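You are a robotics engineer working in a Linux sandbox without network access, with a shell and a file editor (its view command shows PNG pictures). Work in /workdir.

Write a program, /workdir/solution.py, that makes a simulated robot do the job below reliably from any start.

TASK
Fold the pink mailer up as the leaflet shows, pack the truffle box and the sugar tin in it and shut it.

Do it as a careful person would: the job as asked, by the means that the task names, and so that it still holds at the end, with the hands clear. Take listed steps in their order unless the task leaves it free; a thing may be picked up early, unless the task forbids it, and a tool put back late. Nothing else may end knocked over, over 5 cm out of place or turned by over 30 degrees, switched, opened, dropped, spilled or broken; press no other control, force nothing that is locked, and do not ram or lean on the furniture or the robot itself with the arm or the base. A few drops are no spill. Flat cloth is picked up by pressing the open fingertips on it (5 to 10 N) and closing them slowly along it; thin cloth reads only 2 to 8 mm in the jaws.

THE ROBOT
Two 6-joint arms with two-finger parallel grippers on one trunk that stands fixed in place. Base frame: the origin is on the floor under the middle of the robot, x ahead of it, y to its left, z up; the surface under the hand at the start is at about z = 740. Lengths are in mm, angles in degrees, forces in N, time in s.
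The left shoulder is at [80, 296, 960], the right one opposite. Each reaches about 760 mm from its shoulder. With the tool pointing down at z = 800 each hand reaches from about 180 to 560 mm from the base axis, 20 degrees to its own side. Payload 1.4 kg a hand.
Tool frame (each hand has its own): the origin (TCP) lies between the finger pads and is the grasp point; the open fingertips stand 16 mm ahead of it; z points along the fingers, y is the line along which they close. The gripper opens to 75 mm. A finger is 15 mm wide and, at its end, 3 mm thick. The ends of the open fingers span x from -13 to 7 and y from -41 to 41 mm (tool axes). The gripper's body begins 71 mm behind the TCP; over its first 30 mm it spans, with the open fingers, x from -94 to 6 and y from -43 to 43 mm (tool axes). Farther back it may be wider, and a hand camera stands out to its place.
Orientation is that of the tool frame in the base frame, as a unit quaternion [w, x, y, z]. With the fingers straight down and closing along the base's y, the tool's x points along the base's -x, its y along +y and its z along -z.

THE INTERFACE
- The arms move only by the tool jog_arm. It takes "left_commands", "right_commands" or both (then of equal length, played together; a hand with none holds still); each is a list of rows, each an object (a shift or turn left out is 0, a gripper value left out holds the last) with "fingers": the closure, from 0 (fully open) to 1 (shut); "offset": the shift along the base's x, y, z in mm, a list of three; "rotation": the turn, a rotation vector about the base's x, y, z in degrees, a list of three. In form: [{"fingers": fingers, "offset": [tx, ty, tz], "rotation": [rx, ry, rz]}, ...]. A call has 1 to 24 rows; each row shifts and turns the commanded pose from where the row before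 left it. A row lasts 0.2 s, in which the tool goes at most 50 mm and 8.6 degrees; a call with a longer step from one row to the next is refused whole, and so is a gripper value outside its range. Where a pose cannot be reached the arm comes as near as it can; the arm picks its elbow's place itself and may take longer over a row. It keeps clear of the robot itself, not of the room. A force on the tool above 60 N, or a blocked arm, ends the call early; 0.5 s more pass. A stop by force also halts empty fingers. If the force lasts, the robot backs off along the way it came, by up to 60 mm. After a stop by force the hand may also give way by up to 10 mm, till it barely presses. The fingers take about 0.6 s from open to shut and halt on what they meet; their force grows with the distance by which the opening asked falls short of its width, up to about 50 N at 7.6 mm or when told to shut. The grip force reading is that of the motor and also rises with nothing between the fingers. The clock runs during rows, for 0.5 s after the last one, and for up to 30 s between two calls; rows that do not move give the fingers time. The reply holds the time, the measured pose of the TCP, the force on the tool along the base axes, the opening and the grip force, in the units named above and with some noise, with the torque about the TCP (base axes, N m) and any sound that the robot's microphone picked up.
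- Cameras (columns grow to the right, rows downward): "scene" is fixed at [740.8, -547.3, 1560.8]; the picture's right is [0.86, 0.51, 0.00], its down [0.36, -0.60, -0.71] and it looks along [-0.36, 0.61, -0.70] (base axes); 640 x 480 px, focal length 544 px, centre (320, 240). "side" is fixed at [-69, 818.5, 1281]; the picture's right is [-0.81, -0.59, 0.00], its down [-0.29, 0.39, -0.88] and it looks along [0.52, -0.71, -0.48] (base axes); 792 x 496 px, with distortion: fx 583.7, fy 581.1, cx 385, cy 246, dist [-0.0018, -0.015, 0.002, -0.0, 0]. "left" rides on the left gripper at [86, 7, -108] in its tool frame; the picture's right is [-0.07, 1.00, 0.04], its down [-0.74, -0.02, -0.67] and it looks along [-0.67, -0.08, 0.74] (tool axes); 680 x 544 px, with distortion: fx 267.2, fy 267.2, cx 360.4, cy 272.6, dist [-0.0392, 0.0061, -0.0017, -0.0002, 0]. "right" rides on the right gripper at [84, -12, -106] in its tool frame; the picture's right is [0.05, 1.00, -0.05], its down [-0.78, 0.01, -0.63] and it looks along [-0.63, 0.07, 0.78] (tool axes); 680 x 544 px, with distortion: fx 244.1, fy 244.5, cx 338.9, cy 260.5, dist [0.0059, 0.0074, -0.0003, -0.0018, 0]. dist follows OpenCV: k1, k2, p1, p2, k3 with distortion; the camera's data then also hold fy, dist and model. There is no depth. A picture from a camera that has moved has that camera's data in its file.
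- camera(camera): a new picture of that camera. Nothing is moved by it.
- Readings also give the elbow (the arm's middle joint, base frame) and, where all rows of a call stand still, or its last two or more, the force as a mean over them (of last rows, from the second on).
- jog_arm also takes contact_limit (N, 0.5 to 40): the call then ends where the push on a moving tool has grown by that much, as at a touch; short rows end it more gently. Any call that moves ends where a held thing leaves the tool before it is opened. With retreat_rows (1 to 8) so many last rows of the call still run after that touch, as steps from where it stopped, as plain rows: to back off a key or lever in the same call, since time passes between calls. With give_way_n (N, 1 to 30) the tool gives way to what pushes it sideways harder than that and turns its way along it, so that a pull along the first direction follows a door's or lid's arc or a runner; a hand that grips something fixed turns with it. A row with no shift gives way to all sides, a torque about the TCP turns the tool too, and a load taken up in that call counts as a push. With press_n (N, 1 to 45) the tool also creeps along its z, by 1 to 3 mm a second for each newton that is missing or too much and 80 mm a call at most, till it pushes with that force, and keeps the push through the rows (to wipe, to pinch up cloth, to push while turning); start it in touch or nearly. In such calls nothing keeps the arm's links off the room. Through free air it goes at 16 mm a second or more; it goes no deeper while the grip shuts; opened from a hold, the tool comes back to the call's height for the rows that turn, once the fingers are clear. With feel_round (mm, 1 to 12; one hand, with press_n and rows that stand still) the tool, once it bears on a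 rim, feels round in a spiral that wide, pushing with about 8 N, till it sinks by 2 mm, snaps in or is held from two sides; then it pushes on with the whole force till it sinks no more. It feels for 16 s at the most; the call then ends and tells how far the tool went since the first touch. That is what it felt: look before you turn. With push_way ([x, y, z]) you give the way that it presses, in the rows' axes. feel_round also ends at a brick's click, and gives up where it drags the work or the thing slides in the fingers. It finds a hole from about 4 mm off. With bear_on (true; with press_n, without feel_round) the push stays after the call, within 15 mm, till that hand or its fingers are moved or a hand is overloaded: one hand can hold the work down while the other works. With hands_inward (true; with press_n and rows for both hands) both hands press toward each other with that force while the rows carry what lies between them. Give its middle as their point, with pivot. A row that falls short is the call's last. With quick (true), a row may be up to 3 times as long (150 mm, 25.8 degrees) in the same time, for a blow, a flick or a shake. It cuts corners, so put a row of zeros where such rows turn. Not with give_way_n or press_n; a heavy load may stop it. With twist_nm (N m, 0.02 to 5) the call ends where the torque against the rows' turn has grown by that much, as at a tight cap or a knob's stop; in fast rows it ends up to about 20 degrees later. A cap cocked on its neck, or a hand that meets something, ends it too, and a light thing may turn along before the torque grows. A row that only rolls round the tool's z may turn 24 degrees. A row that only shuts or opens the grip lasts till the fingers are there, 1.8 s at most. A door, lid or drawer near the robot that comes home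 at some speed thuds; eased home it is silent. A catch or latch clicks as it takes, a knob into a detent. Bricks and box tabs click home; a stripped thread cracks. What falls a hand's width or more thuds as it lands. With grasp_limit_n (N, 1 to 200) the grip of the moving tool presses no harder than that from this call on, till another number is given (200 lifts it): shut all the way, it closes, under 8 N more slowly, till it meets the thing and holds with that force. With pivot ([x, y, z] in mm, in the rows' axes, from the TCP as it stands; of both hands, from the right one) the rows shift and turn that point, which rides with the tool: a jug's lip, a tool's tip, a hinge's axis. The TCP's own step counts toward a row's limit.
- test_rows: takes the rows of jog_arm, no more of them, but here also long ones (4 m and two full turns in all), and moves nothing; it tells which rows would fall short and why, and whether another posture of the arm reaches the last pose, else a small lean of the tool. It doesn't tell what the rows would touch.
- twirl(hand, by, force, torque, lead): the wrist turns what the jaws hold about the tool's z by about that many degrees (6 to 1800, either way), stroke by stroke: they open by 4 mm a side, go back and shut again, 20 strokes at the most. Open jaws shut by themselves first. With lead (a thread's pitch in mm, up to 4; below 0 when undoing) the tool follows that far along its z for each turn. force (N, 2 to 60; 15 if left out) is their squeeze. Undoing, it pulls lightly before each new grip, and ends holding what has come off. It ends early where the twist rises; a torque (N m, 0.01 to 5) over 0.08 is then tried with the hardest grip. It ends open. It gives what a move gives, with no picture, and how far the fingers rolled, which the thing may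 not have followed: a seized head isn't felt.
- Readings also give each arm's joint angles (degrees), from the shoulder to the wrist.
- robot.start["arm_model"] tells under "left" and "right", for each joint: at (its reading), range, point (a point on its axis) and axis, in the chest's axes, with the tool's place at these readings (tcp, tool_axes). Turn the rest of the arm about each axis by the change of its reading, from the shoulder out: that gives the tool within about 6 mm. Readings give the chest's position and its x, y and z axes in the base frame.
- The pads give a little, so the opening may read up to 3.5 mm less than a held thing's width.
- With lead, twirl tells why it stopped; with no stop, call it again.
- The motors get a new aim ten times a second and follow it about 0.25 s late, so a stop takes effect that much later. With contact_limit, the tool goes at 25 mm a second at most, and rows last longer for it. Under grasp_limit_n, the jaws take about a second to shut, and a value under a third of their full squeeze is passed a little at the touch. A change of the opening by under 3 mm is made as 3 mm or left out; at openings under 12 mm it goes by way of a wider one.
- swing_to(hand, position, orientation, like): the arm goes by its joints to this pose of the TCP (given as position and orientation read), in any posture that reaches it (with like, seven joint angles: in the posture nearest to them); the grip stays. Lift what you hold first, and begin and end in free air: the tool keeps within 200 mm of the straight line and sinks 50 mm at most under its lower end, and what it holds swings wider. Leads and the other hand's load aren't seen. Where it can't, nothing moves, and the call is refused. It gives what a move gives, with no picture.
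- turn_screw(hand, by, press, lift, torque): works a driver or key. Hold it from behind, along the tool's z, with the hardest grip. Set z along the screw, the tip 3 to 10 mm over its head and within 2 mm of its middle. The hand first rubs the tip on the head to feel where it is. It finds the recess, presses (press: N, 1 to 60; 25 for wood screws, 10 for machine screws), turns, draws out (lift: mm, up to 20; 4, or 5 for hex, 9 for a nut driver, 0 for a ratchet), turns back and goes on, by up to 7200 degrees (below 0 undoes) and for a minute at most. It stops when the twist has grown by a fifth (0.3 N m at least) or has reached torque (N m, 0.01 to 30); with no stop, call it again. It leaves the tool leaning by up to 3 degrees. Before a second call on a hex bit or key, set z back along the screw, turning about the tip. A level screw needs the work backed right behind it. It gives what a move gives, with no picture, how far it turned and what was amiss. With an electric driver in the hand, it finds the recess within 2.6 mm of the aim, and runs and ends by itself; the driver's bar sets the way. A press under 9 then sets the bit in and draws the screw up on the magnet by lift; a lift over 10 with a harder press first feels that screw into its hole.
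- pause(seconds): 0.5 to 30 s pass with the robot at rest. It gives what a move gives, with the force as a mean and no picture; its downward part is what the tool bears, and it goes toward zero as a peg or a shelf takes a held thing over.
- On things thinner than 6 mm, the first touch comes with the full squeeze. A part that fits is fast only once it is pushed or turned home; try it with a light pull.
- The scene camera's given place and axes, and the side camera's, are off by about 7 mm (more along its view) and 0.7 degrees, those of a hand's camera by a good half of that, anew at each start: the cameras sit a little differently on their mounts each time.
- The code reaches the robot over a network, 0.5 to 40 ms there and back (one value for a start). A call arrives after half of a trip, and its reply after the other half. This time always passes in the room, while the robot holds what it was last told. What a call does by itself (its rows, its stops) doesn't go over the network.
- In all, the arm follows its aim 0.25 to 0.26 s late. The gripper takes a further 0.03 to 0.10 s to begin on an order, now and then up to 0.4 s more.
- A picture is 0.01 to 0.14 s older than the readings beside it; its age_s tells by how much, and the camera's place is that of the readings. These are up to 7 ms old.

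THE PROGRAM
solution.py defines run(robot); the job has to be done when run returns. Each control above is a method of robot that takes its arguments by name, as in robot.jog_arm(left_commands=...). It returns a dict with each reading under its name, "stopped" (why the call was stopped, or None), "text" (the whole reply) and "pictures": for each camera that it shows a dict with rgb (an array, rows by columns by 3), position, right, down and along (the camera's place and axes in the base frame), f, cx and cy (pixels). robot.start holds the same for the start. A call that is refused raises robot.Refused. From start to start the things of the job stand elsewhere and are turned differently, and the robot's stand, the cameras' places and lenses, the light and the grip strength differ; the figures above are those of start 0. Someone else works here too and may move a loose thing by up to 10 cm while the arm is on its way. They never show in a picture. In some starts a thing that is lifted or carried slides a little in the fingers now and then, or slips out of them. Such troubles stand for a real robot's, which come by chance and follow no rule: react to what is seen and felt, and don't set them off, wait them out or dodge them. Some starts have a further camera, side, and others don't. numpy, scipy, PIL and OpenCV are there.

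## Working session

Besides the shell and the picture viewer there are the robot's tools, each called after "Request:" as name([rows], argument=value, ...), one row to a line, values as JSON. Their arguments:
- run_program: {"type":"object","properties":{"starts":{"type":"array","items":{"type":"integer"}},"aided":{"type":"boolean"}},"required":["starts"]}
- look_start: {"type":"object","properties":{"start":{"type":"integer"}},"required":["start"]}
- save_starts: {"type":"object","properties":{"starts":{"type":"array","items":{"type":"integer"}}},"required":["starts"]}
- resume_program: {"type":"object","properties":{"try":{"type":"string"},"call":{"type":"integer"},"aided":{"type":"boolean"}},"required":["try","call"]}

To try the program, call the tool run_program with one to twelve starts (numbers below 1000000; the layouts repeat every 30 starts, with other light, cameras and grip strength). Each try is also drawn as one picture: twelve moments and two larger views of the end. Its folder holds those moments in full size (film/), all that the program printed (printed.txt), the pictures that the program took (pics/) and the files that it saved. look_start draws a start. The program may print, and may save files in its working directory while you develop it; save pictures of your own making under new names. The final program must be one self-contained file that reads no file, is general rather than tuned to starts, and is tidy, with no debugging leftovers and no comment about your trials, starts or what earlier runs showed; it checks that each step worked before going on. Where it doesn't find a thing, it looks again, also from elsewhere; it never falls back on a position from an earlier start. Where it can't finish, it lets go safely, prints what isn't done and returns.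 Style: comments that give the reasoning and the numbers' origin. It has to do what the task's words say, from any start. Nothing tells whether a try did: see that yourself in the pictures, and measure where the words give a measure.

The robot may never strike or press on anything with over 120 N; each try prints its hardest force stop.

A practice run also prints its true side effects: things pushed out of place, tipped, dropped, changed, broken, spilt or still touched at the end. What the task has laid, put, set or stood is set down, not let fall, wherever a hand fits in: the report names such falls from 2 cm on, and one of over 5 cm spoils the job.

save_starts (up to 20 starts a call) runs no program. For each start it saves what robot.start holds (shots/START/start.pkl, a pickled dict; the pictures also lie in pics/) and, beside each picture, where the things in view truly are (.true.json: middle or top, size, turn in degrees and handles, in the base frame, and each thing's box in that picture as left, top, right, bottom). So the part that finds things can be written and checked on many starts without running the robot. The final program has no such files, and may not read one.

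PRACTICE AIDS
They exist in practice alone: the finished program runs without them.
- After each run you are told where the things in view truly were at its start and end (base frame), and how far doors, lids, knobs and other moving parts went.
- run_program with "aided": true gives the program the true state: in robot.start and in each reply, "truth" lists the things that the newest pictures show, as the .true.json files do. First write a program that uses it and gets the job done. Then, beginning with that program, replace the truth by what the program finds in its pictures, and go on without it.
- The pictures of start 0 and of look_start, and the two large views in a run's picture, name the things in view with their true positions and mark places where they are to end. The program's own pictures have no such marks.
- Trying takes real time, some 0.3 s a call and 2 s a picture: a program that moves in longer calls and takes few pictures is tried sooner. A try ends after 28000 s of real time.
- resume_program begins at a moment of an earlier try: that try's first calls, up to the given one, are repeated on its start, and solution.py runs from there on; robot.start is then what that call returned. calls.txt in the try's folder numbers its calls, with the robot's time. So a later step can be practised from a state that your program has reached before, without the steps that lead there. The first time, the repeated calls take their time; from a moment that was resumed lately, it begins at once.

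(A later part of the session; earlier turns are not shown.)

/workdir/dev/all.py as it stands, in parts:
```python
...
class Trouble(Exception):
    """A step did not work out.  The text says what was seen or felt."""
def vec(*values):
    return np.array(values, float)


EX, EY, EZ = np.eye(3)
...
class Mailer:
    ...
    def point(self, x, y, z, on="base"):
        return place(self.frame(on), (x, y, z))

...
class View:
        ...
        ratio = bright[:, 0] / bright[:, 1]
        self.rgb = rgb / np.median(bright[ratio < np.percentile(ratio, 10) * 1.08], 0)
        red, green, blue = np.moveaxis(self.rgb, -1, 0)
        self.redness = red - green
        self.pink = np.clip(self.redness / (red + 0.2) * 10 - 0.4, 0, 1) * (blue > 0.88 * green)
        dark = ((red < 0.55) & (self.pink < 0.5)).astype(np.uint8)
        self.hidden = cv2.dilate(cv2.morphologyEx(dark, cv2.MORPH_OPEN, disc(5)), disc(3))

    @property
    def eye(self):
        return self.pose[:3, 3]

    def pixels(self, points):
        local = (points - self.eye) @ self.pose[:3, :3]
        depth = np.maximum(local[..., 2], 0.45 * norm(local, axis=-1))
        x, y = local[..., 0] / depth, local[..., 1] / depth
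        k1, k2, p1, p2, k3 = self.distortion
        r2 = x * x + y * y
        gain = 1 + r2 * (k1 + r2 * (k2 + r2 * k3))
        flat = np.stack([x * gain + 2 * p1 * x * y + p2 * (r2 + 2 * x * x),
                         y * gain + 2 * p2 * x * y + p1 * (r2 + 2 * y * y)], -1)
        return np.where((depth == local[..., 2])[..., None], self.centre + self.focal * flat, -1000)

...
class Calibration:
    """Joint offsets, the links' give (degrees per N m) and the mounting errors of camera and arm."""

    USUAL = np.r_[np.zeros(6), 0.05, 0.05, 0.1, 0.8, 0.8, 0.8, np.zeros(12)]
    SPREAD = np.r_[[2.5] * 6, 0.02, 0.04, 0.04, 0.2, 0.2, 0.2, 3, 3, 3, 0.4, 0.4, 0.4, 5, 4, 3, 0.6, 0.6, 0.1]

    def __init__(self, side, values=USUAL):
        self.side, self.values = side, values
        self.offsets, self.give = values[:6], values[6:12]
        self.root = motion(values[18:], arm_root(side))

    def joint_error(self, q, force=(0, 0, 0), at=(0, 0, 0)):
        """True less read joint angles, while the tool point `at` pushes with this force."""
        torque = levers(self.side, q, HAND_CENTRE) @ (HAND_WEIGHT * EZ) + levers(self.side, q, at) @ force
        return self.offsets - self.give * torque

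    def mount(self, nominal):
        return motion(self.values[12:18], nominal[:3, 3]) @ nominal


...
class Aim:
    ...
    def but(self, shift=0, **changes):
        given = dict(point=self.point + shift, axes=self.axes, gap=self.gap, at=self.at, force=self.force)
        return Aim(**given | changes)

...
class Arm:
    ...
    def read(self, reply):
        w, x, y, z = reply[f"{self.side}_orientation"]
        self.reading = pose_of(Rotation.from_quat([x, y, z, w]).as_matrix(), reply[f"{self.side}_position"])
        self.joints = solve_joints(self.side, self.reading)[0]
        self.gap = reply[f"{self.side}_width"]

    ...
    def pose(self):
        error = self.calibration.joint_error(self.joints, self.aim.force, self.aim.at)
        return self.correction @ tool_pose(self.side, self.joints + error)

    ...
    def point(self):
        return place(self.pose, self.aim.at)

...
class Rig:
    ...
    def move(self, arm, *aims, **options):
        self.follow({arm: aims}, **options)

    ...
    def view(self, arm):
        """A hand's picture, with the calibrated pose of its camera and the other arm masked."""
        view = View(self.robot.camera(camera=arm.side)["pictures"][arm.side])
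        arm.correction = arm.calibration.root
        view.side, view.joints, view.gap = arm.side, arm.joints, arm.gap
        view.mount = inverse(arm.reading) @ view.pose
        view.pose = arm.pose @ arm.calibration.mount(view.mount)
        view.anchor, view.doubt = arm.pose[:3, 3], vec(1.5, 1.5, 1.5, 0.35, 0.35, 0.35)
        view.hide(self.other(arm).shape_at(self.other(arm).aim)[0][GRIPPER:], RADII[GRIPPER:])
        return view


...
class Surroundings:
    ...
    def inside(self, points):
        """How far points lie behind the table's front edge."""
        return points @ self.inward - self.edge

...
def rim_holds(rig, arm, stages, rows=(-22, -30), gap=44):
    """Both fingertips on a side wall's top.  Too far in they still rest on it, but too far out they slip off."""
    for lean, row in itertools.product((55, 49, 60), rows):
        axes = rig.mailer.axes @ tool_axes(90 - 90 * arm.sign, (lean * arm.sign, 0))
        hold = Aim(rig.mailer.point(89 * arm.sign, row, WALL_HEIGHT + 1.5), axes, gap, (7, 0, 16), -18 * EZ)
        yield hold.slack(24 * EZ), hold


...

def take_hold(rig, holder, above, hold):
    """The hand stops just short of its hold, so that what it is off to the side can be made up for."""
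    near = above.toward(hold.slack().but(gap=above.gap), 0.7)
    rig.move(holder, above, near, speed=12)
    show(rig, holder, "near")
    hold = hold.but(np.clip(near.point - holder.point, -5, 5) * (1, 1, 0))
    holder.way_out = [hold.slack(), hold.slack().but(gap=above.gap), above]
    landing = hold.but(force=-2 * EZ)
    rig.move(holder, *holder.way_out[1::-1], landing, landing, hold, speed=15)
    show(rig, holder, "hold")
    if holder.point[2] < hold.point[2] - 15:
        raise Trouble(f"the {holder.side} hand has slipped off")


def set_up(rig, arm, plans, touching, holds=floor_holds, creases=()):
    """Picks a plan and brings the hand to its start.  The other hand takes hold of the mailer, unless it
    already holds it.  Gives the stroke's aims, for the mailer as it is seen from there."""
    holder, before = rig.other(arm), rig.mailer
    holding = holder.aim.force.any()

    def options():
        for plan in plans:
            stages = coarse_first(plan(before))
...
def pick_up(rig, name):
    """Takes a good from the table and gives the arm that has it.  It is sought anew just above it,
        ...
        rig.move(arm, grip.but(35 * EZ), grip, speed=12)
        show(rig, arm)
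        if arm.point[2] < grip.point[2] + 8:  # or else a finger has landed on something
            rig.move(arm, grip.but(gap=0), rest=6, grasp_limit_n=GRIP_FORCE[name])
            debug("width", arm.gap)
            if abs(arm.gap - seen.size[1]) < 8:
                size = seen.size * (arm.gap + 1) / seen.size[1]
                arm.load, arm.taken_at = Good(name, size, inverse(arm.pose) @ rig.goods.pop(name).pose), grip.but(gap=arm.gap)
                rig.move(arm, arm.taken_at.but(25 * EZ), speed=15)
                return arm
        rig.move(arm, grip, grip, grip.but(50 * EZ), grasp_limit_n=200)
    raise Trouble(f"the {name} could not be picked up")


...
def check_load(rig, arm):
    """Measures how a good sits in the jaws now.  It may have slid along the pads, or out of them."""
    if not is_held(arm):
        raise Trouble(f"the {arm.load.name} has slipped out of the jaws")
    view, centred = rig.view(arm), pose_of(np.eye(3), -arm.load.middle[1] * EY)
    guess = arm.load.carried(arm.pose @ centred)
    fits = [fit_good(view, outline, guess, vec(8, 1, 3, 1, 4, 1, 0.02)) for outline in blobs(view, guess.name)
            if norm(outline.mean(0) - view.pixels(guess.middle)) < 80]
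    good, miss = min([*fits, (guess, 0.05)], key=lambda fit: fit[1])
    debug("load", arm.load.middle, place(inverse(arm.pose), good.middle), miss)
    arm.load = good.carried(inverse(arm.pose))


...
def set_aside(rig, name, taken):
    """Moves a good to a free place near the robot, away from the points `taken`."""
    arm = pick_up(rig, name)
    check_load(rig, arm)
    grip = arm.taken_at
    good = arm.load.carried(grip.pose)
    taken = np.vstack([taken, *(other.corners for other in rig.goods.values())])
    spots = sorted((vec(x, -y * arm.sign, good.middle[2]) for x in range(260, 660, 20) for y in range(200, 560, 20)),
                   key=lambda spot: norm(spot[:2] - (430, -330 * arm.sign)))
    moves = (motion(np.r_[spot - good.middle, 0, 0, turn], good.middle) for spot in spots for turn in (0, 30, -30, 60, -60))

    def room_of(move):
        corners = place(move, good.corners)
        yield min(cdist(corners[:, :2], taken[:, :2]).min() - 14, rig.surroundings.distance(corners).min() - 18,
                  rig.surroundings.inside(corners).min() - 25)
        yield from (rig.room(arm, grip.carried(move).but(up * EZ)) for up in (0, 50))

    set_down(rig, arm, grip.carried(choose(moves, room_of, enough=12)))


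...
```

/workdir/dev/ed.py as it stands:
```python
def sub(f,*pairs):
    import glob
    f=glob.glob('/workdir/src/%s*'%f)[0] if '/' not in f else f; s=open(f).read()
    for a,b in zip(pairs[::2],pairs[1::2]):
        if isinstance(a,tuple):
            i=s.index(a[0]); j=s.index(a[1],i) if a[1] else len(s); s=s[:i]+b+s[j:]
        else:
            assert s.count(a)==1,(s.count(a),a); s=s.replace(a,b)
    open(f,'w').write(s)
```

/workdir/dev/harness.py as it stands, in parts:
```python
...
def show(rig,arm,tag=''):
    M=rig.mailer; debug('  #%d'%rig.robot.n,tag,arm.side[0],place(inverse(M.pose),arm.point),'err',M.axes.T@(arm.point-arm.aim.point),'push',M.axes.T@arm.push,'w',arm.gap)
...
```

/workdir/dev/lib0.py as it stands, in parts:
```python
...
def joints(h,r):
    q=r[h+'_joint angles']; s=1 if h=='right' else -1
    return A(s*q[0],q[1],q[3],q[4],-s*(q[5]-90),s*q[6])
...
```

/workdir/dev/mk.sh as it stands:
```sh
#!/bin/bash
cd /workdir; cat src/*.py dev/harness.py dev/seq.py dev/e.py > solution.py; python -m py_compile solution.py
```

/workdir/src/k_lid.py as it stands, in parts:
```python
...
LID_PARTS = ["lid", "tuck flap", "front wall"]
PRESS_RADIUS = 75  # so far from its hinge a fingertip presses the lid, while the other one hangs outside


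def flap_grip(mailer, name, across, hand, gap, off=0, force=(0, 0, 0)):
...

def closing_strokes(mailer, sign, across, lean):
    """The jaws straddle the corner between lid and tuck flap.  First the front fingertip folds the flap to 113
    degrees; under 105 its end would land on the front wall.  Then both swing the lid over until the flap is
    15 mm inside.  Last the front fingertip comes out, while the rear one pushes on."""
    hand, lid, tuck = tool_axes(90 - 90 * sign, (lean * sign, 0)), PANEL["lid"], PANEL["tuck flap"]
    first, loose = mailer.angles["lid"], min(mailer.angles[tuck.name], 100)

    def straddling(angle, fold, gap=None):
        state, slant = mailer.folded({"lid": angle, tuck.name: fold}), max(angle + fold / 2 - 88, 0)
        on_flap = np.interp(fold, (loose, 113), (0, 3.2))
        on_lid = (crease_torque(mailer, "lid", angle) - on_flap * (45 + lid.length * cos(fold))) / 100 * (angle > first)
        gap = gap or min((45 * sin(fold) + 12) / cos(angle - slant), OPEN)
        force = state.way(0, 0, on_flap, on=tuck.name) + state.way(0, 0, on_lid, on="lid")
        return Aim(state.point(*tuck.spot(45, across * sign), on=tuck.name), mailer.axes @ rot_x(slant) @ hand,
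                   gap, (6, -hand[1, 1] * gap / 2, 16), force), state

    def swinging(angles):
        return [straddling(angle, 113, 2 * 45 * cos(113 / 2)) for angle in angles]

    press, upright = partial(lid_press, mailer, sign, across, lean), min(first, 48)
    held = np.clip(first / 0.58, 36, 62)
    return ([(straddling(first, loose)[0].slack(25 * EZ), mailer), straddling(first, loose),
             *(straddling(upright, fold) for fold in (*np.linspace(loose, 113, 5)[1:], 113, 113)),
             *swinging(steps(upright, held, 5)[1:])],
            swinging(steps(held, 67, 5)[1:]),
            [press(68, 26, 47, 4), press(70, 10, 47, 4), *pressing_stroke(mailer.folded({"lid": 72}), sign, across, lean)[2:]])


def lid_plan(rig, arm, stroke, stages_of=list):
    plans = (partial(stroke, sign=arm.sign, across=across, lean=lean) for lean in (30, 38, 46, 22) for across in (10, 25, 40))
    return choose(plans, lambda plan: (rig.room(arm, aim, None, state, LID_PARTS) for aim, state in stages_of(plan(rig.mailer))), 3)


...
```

```bash
cd /workdir/dev; cat > p.py <<'E'
from ed import sub
sub('d_','0.4, 0.4, 0.4, 5, 4, 3, 0.6, 0.6, 0.1]','0.4, 0.4, 0.4, 15, 8, 5, 0.6, 0.8, 0.1]')
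sub('e_','''        view.anchor, view.doubt = arm.pose[:3, 3], vec(1.5, 1.5, 1.5, 0.35, 0.35, 0.35)
''','''        view.anchor, view.doubt = arm.pose[:3, 3], vec(1.5, 1.5, 1.5, 0.35, 0.35, 0.35) * (3 if arm.is_stretched else 1)
''','''    @property
    def push(self):''','''    @property
    def is_stretched(self):
        """With the elbow nearly straight the calibration no longer holds: the hand is then 5 to 15 mm off."""
        return self.joints[2] < 45

    @property
    def push(self):''')
sub('h_','mailer.point(89 * arm.sign','mailer.point(88 * arm.sign',
('    landing = hold.but(force=-2 * EZ)','def set_up'),'''    landing = hold.but(force=-3 * EZ)
    for aims in ([*holder.way_out[1::-1], landing, landing], [hold]):
        rig.move(holder, *aims, speed=15)
        show(rig, holder, "hold")
        if holder.point[2] < hold.point[2] - 9:
            raise Trouble(f"the {holder.side} hand has slipped off")


''','''        take_hold(rig, holder, above, hold)
''','''        take_hold(rig, holder, above, hold)
    if arm.is_stretched:  # What the hand is off by here will not last through the stroke.
        arm.correction = arm.calibration.root
''','"""The hand stops just short of its hold, so that what it is off to the side can be made up for."""',
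'''"""The hand stops just short of its hold, so that what it is off to the side can be made up for.
    It lands lightly, and only presses if it is borne."""''')
sub('j1','''                rig.move(arm, arm.taken_at.but(25 * EZ), speed=15)
''','''                rig.move(arm, arm.taken_at.but(25 * EZ), speed=15)
                check_load(rig, arm)
''','''    arm = pick_up(rig, name)
    check_load(rig, arm)
''','''    arm = pick_up(rig, name)
''','''    good, miss = min([*fits, (guess, 0.05)], key=lambda fit: fit[1])
''','''    # The frame printed on the box would fit as well, like a box that is farther away.
    fits = [fit for fit in fits if abs((fit[0].middle - guess.middle) @ arm.pose[:3, 2]) < 9]
    good, miss = min([*fits, (guess, 0.028)], key=lambda fit: fit[1])
''')
s=open('/workdir/src/k_lid.py').read()
i=s.index('def closing_strokes'); j=s.index('def lid_plan')
body=s[i:j].replace('''folds the flap to 113
    degrees; under 105 its end would land on the front wall.  Then both swing the lid over until the flap is
    15 mm inside.  Last the front fingertip comes out, while the rear one pushes on.''','''folds the flap.  Then both
    swing the lid over until the flap is 15 mm inside.  Last the front one comes out, while the rear one pushes on.''').replace('(*np.linspace(loose, 113, 5)[1:], 113, 113)','np.interp(range(1, 7), (0, 4), (loose, TUCKED))').replace('113','TUCKED')
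s=s[:i]+body+s[j:]
s=s.replace('''while the other one hangs outside
''','''while the other one hangs outside
TUCKED = 116  # the tuck flap's fold on its way in; under 105 degrees its end would land on the front wall
''')
open('/workdir/src/k_lid.py','w').write(s)
E
python p.py && ./mk.sh && sed -n '/^def closing_strokes/,/^def lid_plan/p' ../src/k_lid.py
```

```text
def closing_strokes(mailer, sign, across, lean):
    """The jaws straddle the corner between lid and tuck flap.  First the front fingertip folds the flap.  Then both
    swing the lid over until the flap is 15 mm inside.  Last the front one comes out, while the rear one pushes on."""
    hand, lid, tuck = tool_axes(90 - 90 * sign, (lean * sign, 0)), PANEL["lid"], PANEL["tuck flap"]
    first, loose = mailer.angles["lid"], min(mailer.angles[tuck.name], 100)

    def straddling(angle, fold, gap=None):
        state, slant = mailer.folded({"lid": angle, tuck.name: fold}), max(angle + fold / 2 - 88, 0)
        on_flap = np.interp(fold, (loose, TUCKED), (0, 3.2))
        on_lid = (crease_torque(mailer, "lid", angle) - on_flap * (45 + lid.length * cos(fold))) / 100 * (angle > first)
        gap = gap or min((45 * sin(fold) + 12) / cos(angle - slant), OPEN)
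        force = state.way(0, 0, on_flap, on=tuck.name) + state.way(0, 0, on_lid, on="lid")
        return Aim(state.point(*tuck.spot(45, across * sign), on=tuck.name), mailer.axes @ rot_x(slant) @ hand,
                   gap, (6, -hand[1, 1] * gap / 2, 16), force), state

    def swinging(angles):
        return [straddling(angle, TUCKED, 2 * 45 * cos(TUCKED / 2)) for angle in angles]

    press, upright = partial(lid_press, mailer, sign, across, lean), min(first, 48)
    held = np.clip(first / 0.58, 36, 62)
    return ([(straddling(first, loose)[0].slack(25 * EZ), mailer), straddling(first, loose),
             *(straddling(upright, fold) for fold in np.interp(range(1, 7), (0, 4), (loose, TUCKED))),
             *swinging(steps(upright, held, 5)[1:])],
            swinging(steps(held, 67, 5)[1:]),
            [press(68, 26, 47, 4), press(70, 10, 47, 4), *pressing_stroke(mailer.folded({"lid": 72}), sign, across, lean)[2:]])


def lid_plan(rig, arm, stroke, stages_of=list):
```

Request:
run_program(starts=[56,58,59,31,33,34], aided=true)

```text
start 56: the program ran to its end; ended at 1054 s after 567 calls; force stops 0; side effects: none; picture: runs/118_start56/film.png
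truly, at the start (base frame, mm): pink mailer middle [439.0, 161.0, 740.0], turned -59.0 degrees; truffle box middle [465.0, 480.0, 749.0], turned -118.0 degrees; pink mailer inside top [443.0, 163.0, 741.0], turned -59.0 degrees; sugar tin middle [625.0, -194.0, 748.0], turned -128.0 degrees; pink mailer left wall top middle [355.0, 302.0, 740.0], turned to -0.0 degrees (shut 90.0, open 0.0); pink mailer left inner wall middle [337.0, 333.0, 740.0], turned to -0.0 degrees (shut 90.0, open 0.0); pink mailer left outer wall middle [374.0, 270.0, 740.0], turned to -0.0 degrees (shut 90.0, open 0.0); pink mailer left back ear middle [458.0, 307.0, 740.0], turned to 0.0 degrees (shut 90.0, open 0.0); pink mailer left front ear middle [301.0, 214.0, 740.0], turned to -0.0 degrees (shut 90.0, open 0.0); pink mailer left lid wing middle [542.0, 347.0, 740.0], turned to 0.0 degrees (shut 90.0, open 0.0); pink mailer back wall middle [519.0, 208.0, 740.0], turned to -0.0 degrees (shut 90.0, open 0.0); pink mailer front wall middle [360.0, 114.0, 740.0], turned to 0.0 degrees (shut 90.0, open 0.0); battery middle [497.0, -422.0, 753.0], turned -87.0 degrees; pink mailer lid middle [597.0, 255.0, 740.0], turned to -0.0 degrees (shut 90.0, open 0.0); battery rest middle [518.0, -421.0, 746.0], turned -87.0 degrees; battery middle [539.0, -420.0, 753.0], turned -87.0 degrees
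truly, at the end (base frame, mm): pink mailer middle [420.0, -12.0, 740.0], turned -95.0 degrees; truffle box middle [453.0, -15.0, 752.0], turned 85.0 degrees; pink mailer inside top [424.0, -12.0, 741.0], turned -95.0 degrees; sugar tin middle [402.0, -27.0, 751.0], turned -119.0 degrees; battery middle [497.0, -422.0, 753.0], turned -87.0 degrees; pink mailer right wall top middle [413.0, -102.0, 807.0], turned to 90.6 degrees (shut 90.0, open 0.0); battery rest middle [518.0, -421.0, 746.0], turned -87.0 degrees; battery middle [539.0, -420.0, 753.0], turned -87.0 degrees; pink mailer right front ear middle [380.0, -99.0, 772.0], turned to 89.5 degrees (shut 90.0, open 0.0); copper post middle [290.0, 584.0, 769.0], turned 26.0 degrees; pink mailer right outer wall middle [413.0, -105.0, 774.0], turned to 89.6 degrees (shut 90.0, open 0.0); pink mailer right inner wall middle [414.0, -98.0, 774.0], turned to 88.8 degrees (shut 90.0, open 0.0); white globe middle [576.0, -323.0, 764.0], turned -22.0 degrees; pink mailer left wall top middle [427.0, 78.0, 807.0], turned to 93.7 degrees (shut 90.0, open 0.0); pink mailer right lid wing middle [415.0, -91.0, 780.0], turned to 95.8 degrees (shut 90.0, open 0.0); pink mailer right back ear middle [445.0, -104.0, 772.0], turned to 89.5 degrees (shut 90.0, open 0.0)
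truly, parts that move: pink mailer left wall top turns from 90 (shut) to 0 (open) degrees: -0 at the start, -0.1 to 94.9 on the way, 93.7 at the end; pink mailer left inner wall turns from 90 (shut) to 0 (open) degrees: -0 at the start, -0 to 131.1 on the way, 85.7 at the end; pink mailer left outer wall turns from 90 (shut) to 0 (open) degrees: -0 at the start, -0 to 90.5 on the way, 89.6 at the end; pink mailer left back ear turns from 90 (shut) to 0 (open) degrees: 0 at the start, 0 to 167.8 on the way, 89.5 at the end; pink mailer left front ear turns from 90 (shut) to 0 (open) degrees: -0 at the start, -76.1 to 149.7 on the way, 89.5 at the end; pink mailer left lid wing turns from 90 (shut) to 0 (open) degrees: 0 at the start, 0 to 165.5 on the way, 97.9 at the end; pink mailer back wall turns from 90 (shut) to 0 (open) degrees: -0 at the start, -0.1 to 91.1 on the way, 90.8 at the end; pink mailer front wall turns from 90 (shut) to 0 (open) degrees: 0 at the start, 0 to 160.5 on the way, 89.4 at the end
The mailer is folded, packed and shut.

start 58: the program ran to its end; ended at 1306 s after 713 calls; force stops 0; side effects: none; picture: runs/118_start58/film.png
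truly, at the start (base frame, mm): pink mailer middle [374.0, -47.0, 746.0], turned -113.0 degrees; truffle box middle [559.0, 214.0, 755.0], turned -7.0 degrees; pink mailer inside top [377.0, -49.0, 747.0], turned -113.0 degrees; sugar tin middle [484.0, -395.0, 754.0], turned -111.0 degrees; copper post middle [364.0, 511.0, 775.0], turned 7.0 degrees; copper post middle [318.0, 467.0, 775.0], turned -9.0 degrees; copper post middle [341.0, 354.0, 775.0], turned -60.0 degrees; copper post middle [338.0, 614.0, 775.0], turned 12.0 degrees; pink mailer right outer wall middle [325.0, -164.0, 746.0], turned to -0.0 degrees (shut 90.0, open 0.0); pink mailer right wall top middle [311.0, -198.0, 746.0], turned to 0.0 degrees (shut 90.0, open 0.0); pink mailer right inner wall middle [297.0, -232.0, 746.0], turned to 0.0 degrees (shut 90.0, open 0.0); pink mailer right front ear middle [245.0, -119.0, 746.0], turned to -0.0 degrees (shut 90.0, open 0.0); napkin holder middle [538.0, 494.0, 759.0], turned -105.0 degrees; pink mailer right back ear middle [413.0, -190.0, 746.0], turned to 0.0 degrees (shut 90.0, open 0.0); pink mailer front wall middle [289.0, -12.0, 746.0], turned to 0.0 degrees (shut 90.0, open 0.0); pink mailer back wall middle [459.0, -83.0, 746.0], turned to -0.0 degrees (shut 90.0, open 0.0)
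truly, at the end (base frame, mm): pink mailer middle [436.0, -6.0, 746.0], turned -91.0 degrees; truffle box middle [469.0, -2.0, 758.0], turned -90.0 degrees; pink mailer inside top [440.0, -6.0, 747.0], turned -91.0 degrees; sugar tin middle [420.0, -21.0, 757.0], turned -99.0 degrees; copper post middle [341.0, 354.0, 775.0], turned -60.0 degrees; copper post middle [318.0, 467.0, 775.0], turned -9.0 degrees; copper post middle [364.0, 511.0, 775.0], turned 7.0 degrees; battery middle [309.0, -534.0, 759.0], turned -84.0 degrees; pink mailer right lid wing middle [474.0, -86.0, 872.0], turned to 94.9 degrees (shut 90.0, open 0.0); white globe middle [390.0, -558.0, 770.0], turned -18.0 degrees; pink mailer right wall top middle [435.0, -96.0, 813.0], turned to 91.1 degrees (shut 90.0, open 0.0); battery middle [267.0, -538.0, 759.0], turned -84.0 degrees; battery rest middle [288.0, -536.0, 752.0], turned -84.0 degrees; pink mailer right outer wall middle [435.0, -99.0, 779.0], turned to 89.6 degrees (shut 90.0, open 0.0); pink mailer left wall top middle [437.0, 84.0, 812.0], turned to 94.9 degrees (shut 90.0, open 0.0); pink mailer left lid wing middle [476.0, 73.0, 872.0], turned to 96.5 degrees (shut 90.0, open 0.0)
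truly, parts that move: pink mailer right outer wall turns from 90 (shut) to 0 (open) degrees: -0 at the start, -0 to 90.5 on the way, 89.6 at the end; pink mailer right wall top turns from 90 (shut) to 0 (open) degrees: 0 at the start, -0.3 to 94.9 on the way, 91.1 at the end; pink mailer right inner wall turns from 90 (shut) to 0 (open) degrees: 0 at the start, 0 to 130.5 on the way, 88.3 at the end; pink mailer right front ear turns from 90 (shut) to 0 (open) degrees: -0 at the start, -74.9 to 150.2 on the way, 89.5 at the end; pink mailer right back ear turns from 90 (shut) to 0 (open) degrees: 0 at the start, 0 to 157.5 on the way, 89.5 at the end; pink mailer front wall turns from 90 (shut) to 0 (open) degrees: 0 at the start, 0 to 160.2 on the way, 90.1 at the end; pink mailer back wall turns from 90 (shut) to 0 (open) degrees: -0 at the start, -3.2 to 91.1 on the way, 90.5 at the end; pink mailer left inner wall turns from 90 (shut) to 0 (open) degrees: -0 at the start, -0 to 128.5 on the way, 85.5 at the end
Could not tuck in the lid: the right hand has left its path.
Could not tuck in the lid: the right hand has left its path.
Could not tuck in the lid: the right hand has left its path.
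Could not tuck in the lid: the right hand has left its path.
Could not tuck in the lid: the right hand has left its path.
Giving up: 5 attempts to tuck in the lid have failed. Not done: tuck in the lid, press home the lid.

start 59: the program ran to its end; ended at 1167 s after 632 calls; force stops 0; side effects: none; picture: runs/118_start59/film.png
truly, at the start (base frame, mm): pink mailer middle [451.0, 214.0, 739.0], turned -94.0 degrees; truffle box middle [597.0, 484.0, 749.0], turned 159.0 degrees; pink mailer inside top [455.0, 214.0, 741.0], turned -94.0 degrees; sugar tin middle [633.0, -92.0, 746.0], turned -68.0 degrees; battery middle [458.0, -416.0, 753.0], turned -59.0 degrees; copper post middle [274.0, 521.0, 769.0], turned 58.0 degrees; copper post middle [240.0, 705.0, 769.0], turned -34.0 degrees; copper post middle [297.0, 688.0, 769.0], turned -39.0 degrees; battery middle [494.0, -395.0, 753.0], turned -59.0 degrees; battery rest middle [475.0, -405.0, 745.0], turned -59.0 degrees; copper post middle [257.0, 782.0, 769.0], turned -1.0 degrees; white globe middle [568.0, -327.0, 764.0], turned -34.0 degrees; white globe middle [619.0, -361.0, 764.0], turned -34.0 degrees; white globe middle [603.0, -276.0, 764.0], turned -34.0 degrees; globe holder middle [611.0, -319.0, 744.0], turned -124.0 degrees; napkin holder middle [472.0, 666.0, 753.0], turned -80.0 degrees
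truly, at the end (base frame, mm): truffle box middle [476.0, 5.0, 752.0], turned 94.0 degrees; battery middle [458.0, -416.0, 753.0], turned -59.0 degrees; battery middle [494.0, -395.0, 753.0], turned -59.0 degrees; battery rest middle [475.0, -405.0, 745.0], turned -59.0 degrees; copper post middle [274.0, 521.0, 769.0], turned 58.0 degrees; white globe middle [568.0, -327.0, 764.0], turned -34.0 degrees; pink mailer left wall top middle [434.0, 93.0, 806.0], turned to 93.7 degrees (shut 90.0, open 0.0); pink mailer right wall top middle [447.0, -87.0, 806.0], turned to 91.4 degrees (shut 90.0, open 0.0); pink mailer left front ear middle [401.0, 90.0, 772.0], turned to 89.5 degrees (shut 90.0, open 0.0); pink mailer left outer wall middle [434.0, 96.0, 773.0], turned to 89.6 degrees (shut 90.0, open 0.0); pink mailer left inner wall middle [434.0, 89.0, 773.0], turned to 85.7 degrees (shut 90.0, open 0.0); pink mailer left lid wing middle [436.0, 82.0, 779.0], turned to 96.7 degrees (shut 90.0, open 0.0); pink mailer right outer wall middle [447.0, -91.0, 773.0], turned to 89.6 degrees (shut 90.0, open 0.0); white globe middle [603.0, -276.0, 764.0], turned -34.0 degrees; pink mailer left back ear middle [466.0, 95.0, 771.0], turned to 89.5 degrees (shut 90.0, open 0.0); pink mailer right inner wall middle [446.0, -83.0, 773.0], turned to 87.9 degrees (shut 90.0, open 0.0)
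truly, parts that move: pink mailer left front ear turns from 90 (shut) to 0 (open) degrees: -0 at the start, -77.8 to 149.5 on the way, 89.5 at the end; pink mailer front wall turns from 90 (shut) to 0 (open) degrees: 0 at the start, 0 to 161.1 on the way, 89.3 at the end; pink mailer left outer wall turns from 90 (shut) to 0 (open) degrees: -0 at the start, -0 to 90.5 on the way, 89.6 at the end; pink mailer left wall top turns from 90 (shut) to 0 (open) degrees: -0 at the start, -0.1 to 95 on the way, 93.7 at the end; pink mailer left inner wall turns from 90 (shut) to 0 (open) degrees: -0 at the start, -0.1 to 128.5 on the way, 85.7 at the end; pink mailer left back ear turns from 90 (shut) to 0 (open) degrees: 0 at the start, 0 to 157 on the way, 89.5 at the end; pink mailer right front ear turns from 90 (shut) to 0 (open) degrees: -0 at the start, -77.8 to 150.1 on the way, 89.5 at the end; pink mailer right outer wall turns from 90 (shut) to 0 (open) degrees: -0 at the start, -0.2 to 90.5 on the way, 89.6 at the end
not done: fold the front wall fw=81 lfe=-1 rfe=-1
not done: lift the right inner wall riw=2
Could not close the right side: a move ended early: out of reach.
The mailer is folded, packed and shut.

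start 31: the program ran to its end; ended at 1080 s after 573 calls; force stops 0; side effects: none; picture: runs/118_start31/film.png
truly, at the start (base frame, mm): pink mailer middle [374.0, 33.0, 742.0], turned -112.0 degrees; truffle box middle [504.0, 359.0, 752.0], turned 179.0 degrees; pink mailer inside top [378.0, 31.0, 744.0], turned -112.0 degrees; sugar tin middle [428.0, -298.0, 750.0], turned -97.0 degrees; copper post middle [254.0, 591.0, 772.0], turned -5.0 degrees; copper post middle [284.0, 633.0, 772.0], turned 34.0 degrees; copper post middle [305.0, 462.0, 772.0], turned 39.0 degrees; copper post middle [254.0, 685.0, 772.0], turned -27.0 degrees; pink mailer right outer wall middle [327.0, -85.0, 742.0], turned to -0.0 degrees (shut 90.0, open 0.0); pink mailer right wall top middle [313.0, -119.0, 742.0], turned to 0.0 degrees (shut 90.0, open 0.0); pink mailer right inner wall middle [299.0, -153.0, 742.0], turned to 0.0 degrees (shut 90.0, open 0.0); pink mailer right front ear middle [246.0, -41.0, 742.0], turned to -0.0 degrees (shut 90.0, open 0.0); pink mailer right back ear middle [415.0, -109.0, 742.0], turned to 0.0 degrees (shut 90.0, open 0.0); napkin holder middle [491.0, 589.0, 756.0], turned -52.0 degrees; pink mailer front wall middle [289.0, 67.0, 742.0], turned to 0.0 degrees (shut 90.0, open 0.0); pink mailer back wall middle [460.0, -2.0, 742.0], turned to -0.0 degrees (shut 90.0, open 0.0)
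truly, at the end (base frame, mm): pink mailer middle [405.0, -3.0, 742.0], turned -94.0 degrees; truffle box middle [441.0, 10.0, 755.0], turned 87.0 degrees; pink mailer inside top [408.0, -3.0, 744.0], turned -94.0 degrees; sugar tin middle [390.0, -14.0, 753.0], turned -78.0 degrees; white globe middle [418.0, -408.0, 766.0], turned 20.0 degrees; copper post middle [305.0, 462.0, 772.0], turned 39.0 degrees; white globe middle [476.0, -387.0, 766.0], turned 20.0 degrees; white globe middle [439.0, -465.0, 766.0], turned 20.0 degrees; globe holder middle [457.0, -426.0, 747.0], turned -70.0 degrees; battery middle [268.0, -509.0, 756.0], turned -109.0 degrees; white globe middle [497.0, -444.0, 766.0], turned 20.0 degrees; battery middle [308.0, -523.0, 756.0], turned -109.0 degrees; battery rest middle [288.0, -516.0, 748.0], turned -109.0 degrees; pink mailer right wall top middle [399.0, -93.0, 809.0], turned to 93.3 degrees (shut 90.0, open 0.0); pink mailer left wall top middle [410.0, 87.0, 809.0], turned to 93.6 degrees (shut 90.0, open 0.0); pink mailer right front ear middle [366.0, -91.0, 775.0], turned to 89.5 degrees (shut 90.0, open 0.0)
truly, parts that move: pink mailer right outer wall turns from 90 (shut) to 0 (open) degrees: -0 at the start, -0 to 90.5 on the way, 89.6 at the end; pink mailer right wall top turns from 90 (shut) to 0 (open) degrees: 0 at the start, -0.5 to 94.9 on the way, 93.3 at the end; pink mailer right inner wall turns from 90 (shut) to 0 (open) degrees: 0 at the start, 0 to 129.1 on the way, 86.1 at the end; pink mailer right front ear turns from 90 (shut) to 0 (open) degrees: -0 at the start, -77.9 to 149.6 on the way, 89.5 at the end; pink mailer right back ear turns from 90 (shut) to 0 (open) degrees: 0 at the start, 0 to 159.3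 on the way, 89.5 at the end; pink mailer front wall turns from 90 (shut) to 0 (open) degrees: 0 at the start, 0 to 161.1 on the way, 89.4 at the end; pink mailer back wall turns from 90 (shut) to 0 (open) degrees: -0 at the start, -1.8 to 91.1 on the way, 90.8 at the end; pink mailer left front ear turns from 90 (shut) to 0 (open) degrees: -0 at the start, -77.9 to 149.7 on the way, 89.5 at the end
The mailer is folded, packed and shut.

start 33: the program ran to its end; ended at 1062 s after 568 calls; force stops 0; side effects: none; picture: runs/118_start33/film.png
truly, at the start (base frame, mm): pink mailer middle [455.0, 85.0, 743.0], turned -62.0 degrees; truffle box middle [474.0, 414.0, 752.0], turned -176.0 degrees; pink mailer inside top [458.0, 87.0, 745.0], turned -62.0 degrees; sugar tin middle [438.0, -318.0, 751.0], turned -164.0 degrees; pink mailer right front ear middle [429.0, -60.0, 743.0], turned to -0.0 degrees (shut 90.0, open 0.0); pink mailer front wall middle [373.0, 42.0, 743.0], turned to 0.0 degrees (shut 90.0, open 0.0); copper post middle [371.0, 535.0, 773.0], turned -6.0 degrees; copper post middle [407.0, 597.0, 773.0], turned -18.0 degrees; pink mailer right outer wall middle [515.0, -27.0, 743.0], turned to -0.0 degrees (shut 90.0, open 0.0); pink mailer right wall top middle [532.0, -59.0, 743.0], turned to 0.0 degrees (shut 90.0, open 0.0); pink mailer right inner wall middle [549.0, -91.0, 743.0], turned to 0.0 degrees (shut 90.0, open 0.0); pink mailer left front ear middle [319.0, 145.0, 743.0], turned to -0.0 degrees (shut 90.0, open 0.0); copper post middle [370.0, 703.0, 773.0], turned 40.0 degrees; copper post middle [442.0, 698.0, 773.0], turned 29.0 degrees; pink mailer right back ear middle [590.0, 26.0, 743.0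], turned to -0.0 degrees (shut 90.0, open 0.0); pink mailer left outer wall middle [395.0, 197.0, 743.0], turned to -0.0 degrees (shut 90.0, open 0.0)
truly, at the end (base frame, mm): pink mailer middle [415.0, -2.0, 743.0], turned -94.0 degrees; truffle box middle [448.0, -5.0, 755.0], turned 86.0 degrees; pink mailer inside top [419.0, -2.0, 745.0], turned -94.0 degrees; sugar tin middle [396.0, -15.0, 754.0], turned -165.0 degrees; battery middle [417.0, -438.0, 757.0], turned -59.0 degrees; battery middle [381.0, -460.0, 757.0], turned -59.0 degrees; battery rest middle [399.0, -449.0, 749.0], turned -59.0 degrees; copper post middle [371.0, 535.0, 773.0], turned -6.0 degrees; pink mailer right wall top middle [409.0, -92.0, 810.0], turned to 92.1 degrees (shut 90.0, open 0.0); pink mailer left wall top middle [421.0, 88.0, 810.0], turned to 93.7 degrees (shut 90.0, open 0.0); pink mailer right front ear middle [376.0, -89.0, 776.0], turned to 89.5 degrees (shut 90.0, open 0.0); pink mailer right outer wall middle [408.0, -95.0, 777.0], turned to 89.6 degrees (shut 90.0, open 0.0); pink mailer right inner wall middle [409.0, -88.0, 777.0], turned to 87.2 degrees (shut 90.0, open 0.0); pink mailer left front ear middle [388.0, 90.0, 776.0], turned to 89.5 degrees (shut 90.0, open 0.0); pink mailer right lid wing middle [411.0, -82.0, 783.0], turned to 94.2 degrees (shut 90.0, open 0.0); pink mailer right back ear middle [441.0, -94.0, 775.0], turned to 89.5 degrees (shut 90.0, open 0.0)
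truly, parts that move: pink mailer right front ear turns from 90 (shut) to 0 (open) degrees: -0 at the start, -75.6 to 149.3 on the way, 89.5 at the end; pink mailer front wall turns from 90 (shut) to 0 (open) degrees: 0 at the start, 0 to 160.4 on the way, 89.4 at the end; pink mailer right outer wall turns from 90 (shut) to 0 (open) degrees: -0 at the start, -0.2 to 90.5 on the way, 89.6 at the end; pink mailer right wall top turns from 90 (shut) to 0 (open) degrees: 0 at the start, 0 to 94.8 on the way, 92.1 at the end; pink mailer right inner wall turns from 90 (shut) to 0 (open) degrees: 0 at the start, 0 to 123.4 on the way, 87.2 at the end; pink mailer left front ear turns from 90 (shut) to 0 (open) degrees: -0 at the start, -75.6 to 149.8 on the way, 89.5 at the end; pink mailer right back ear turns from 90 (shut) to 0 (open) degrees: -0 at the start, -0 to 158.3 on the way, 89.5 at the end; pink mailer left outer wall turns from 90 (shut) to 0 (open) degrees: -0 at the start, -0 to 90.5 on the way, 89.6 at the end
The mailer is folded, packed and shut.

start 34: the program ran to its end; ended at 1075 s after 585 calls; force stops 0; side effects: none; picture: runs/118_start34/film.png
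truly, at the start (base frame, mm): pink mailer middle [333.0, 15.0, 734.0], turned -102.0 degrees; truffle box middle [288.0, 256.0, 743.0], turned -140.0 degrees; pink mailer inside top [337.0, 14.0, 735.0], turned -102.0 degrees; sugar tin middle [386.0, -351.0, 742.0], turned -141.0 degrees; pink mailer left wall top middle [367.0, 176.0, 734.0], turned to -0.0 degrees (shut 90.0, open 0.0); pink mailer left outer wall middle [360.0, 140.0, 734.0], turned to -0.0 degrees (shut 90.0, open 0.0); pink mailer left inner wall middle [375.0, 211.0, 734.0], turned to -0.0 degrees (shut 90.0, open 0.0); pink mailer left front ear middle [268.0, 148.0, 734.0], turned to -0.0 degrees (shut 90.0, open 0.0); pink mailer left back ear middle [446.0, 110.0, 734.0], turned to 0.0 degrees (shut 90.0, open 0.0); pink mailer front wall middle [243.0, 35.0, 734.0], turned to 0.0 degrees (shut 90.0, open 0.0); pink mailer back wall middle [424.0, -4.0, 734.0], turned to -0.0 degrees (shut 90.0, open 0.0); pink mailer right front ear middle [220.0, -79.0, 734.0], turned to -0.0 degrees (shut 90.0, open 0.0); pink mailer right outer wall middle [306.0, -109.0, 734.0], turned to -0.0 degrees (shut 90.0, open 0.0); pink mailer right wall top middle [299.0, -145.0, 734.0], turned to 0.0 degrees (shut 90.0, open 0.0); pink mailer left lid wing middle [535.0, 82.0, 734.0], turned to 0.0 degrees (shut 90.0, open 0.0); pink mailer right inner wall middle [291.0, -180.0, 734.0], turned to 0.0 degrees (shut 90.0, open 0.0)
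truly, at the end (base frame, mm): pink mailer middle [427.0, 3.0, 734.0], turned -91.0 degrees; truffle box middle [462.0, 2.0, 746.0], turned 89.0 degrees; pink mailer inside top [431.0, 3.0, 735.0], turned -91.0 degrees; sugar tin middle [409.0, -12.0, 745.0], turned -53.0 degrees; battery middle [348.0, -421.0, 747.0], turned -29.0 degrees; battery middle [328.0, -457.0, 747.0], turned -29.0 degrees; battery rest middle [338.0, -439.0, 740.0], turned -29.0 degrees; white globe middle [500.0, -358.0, 758.0], turned -16.0 degrees; white globe middle [484.0, -417.0, 758.0], turned -16.0 degrees; copper post middle [195.0, 462.0, 763.0], turned -27.0 degrees; globe holder middle [522.0, -396.0, 738.0], turned -106.0 degrees; white globe middle [559.0, -374.0, 758.0], turned -16.0 degrees; white globe middle [543.0, -434.0, 758.0], turned -16.0 degrees; pink mailer left wall top middle [428.0, 93.0, 801.0], turned to 93.5 degrees (shut 90.0, open 0.0); pink mailer right wall top middle [425.0, -87.0, 801.0], turned to 91.6 degrees (shut 90.0, open 0.0); pink mailer left front ear middle [395.0, 93.0, 766.0], turned to 89.5 degrees (shut 90.0, open 0.0)
truly, parts that move: pink mailer left wall top turns from 90 (shut) to 0 (open) degrees: -0 at the start, -0 to 95 on the way, 93.5 at the end; pink mailer left outer wall turns from 90 (shut) to 0 (open) degrees: -0 at the start, -1.9 to 90.4 on the way, 89.6 at the end; pink mailer left inner wall turns from 90 (shut) to 0 (open) degrees: -0 at the start, -0 to 121.7 on the way, 85.9 at the end; pink mailer left front ear turns from 90 (shut) to 0 (open) degrees: -0 at the start, -74.3 to 148.9 on the way, 89.5 at the end; pink mailer left back ear turns from 90 (shut) to 0 (open) degrees: 0 at the start, 0 to 157 on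 the way, 89.5 at the end; pink mailer front wall turns from 90 (shut) to 0 (open) degrees: 0 at the start, 0 to 160 on the way, 89.4 at the end; pink mailer back wall turns from 90 (shut) to 0 (open) degrees: -0 at the start, -0 to 91.1 on the way, 90.8 at the end; pink mailer right front ear turns from 90 (shut) to 0 (open) degrees: -0 at the start, -74.3 to 149.3 on the way, 89.5 at the end
The mailer is folded, packed and shut.
```

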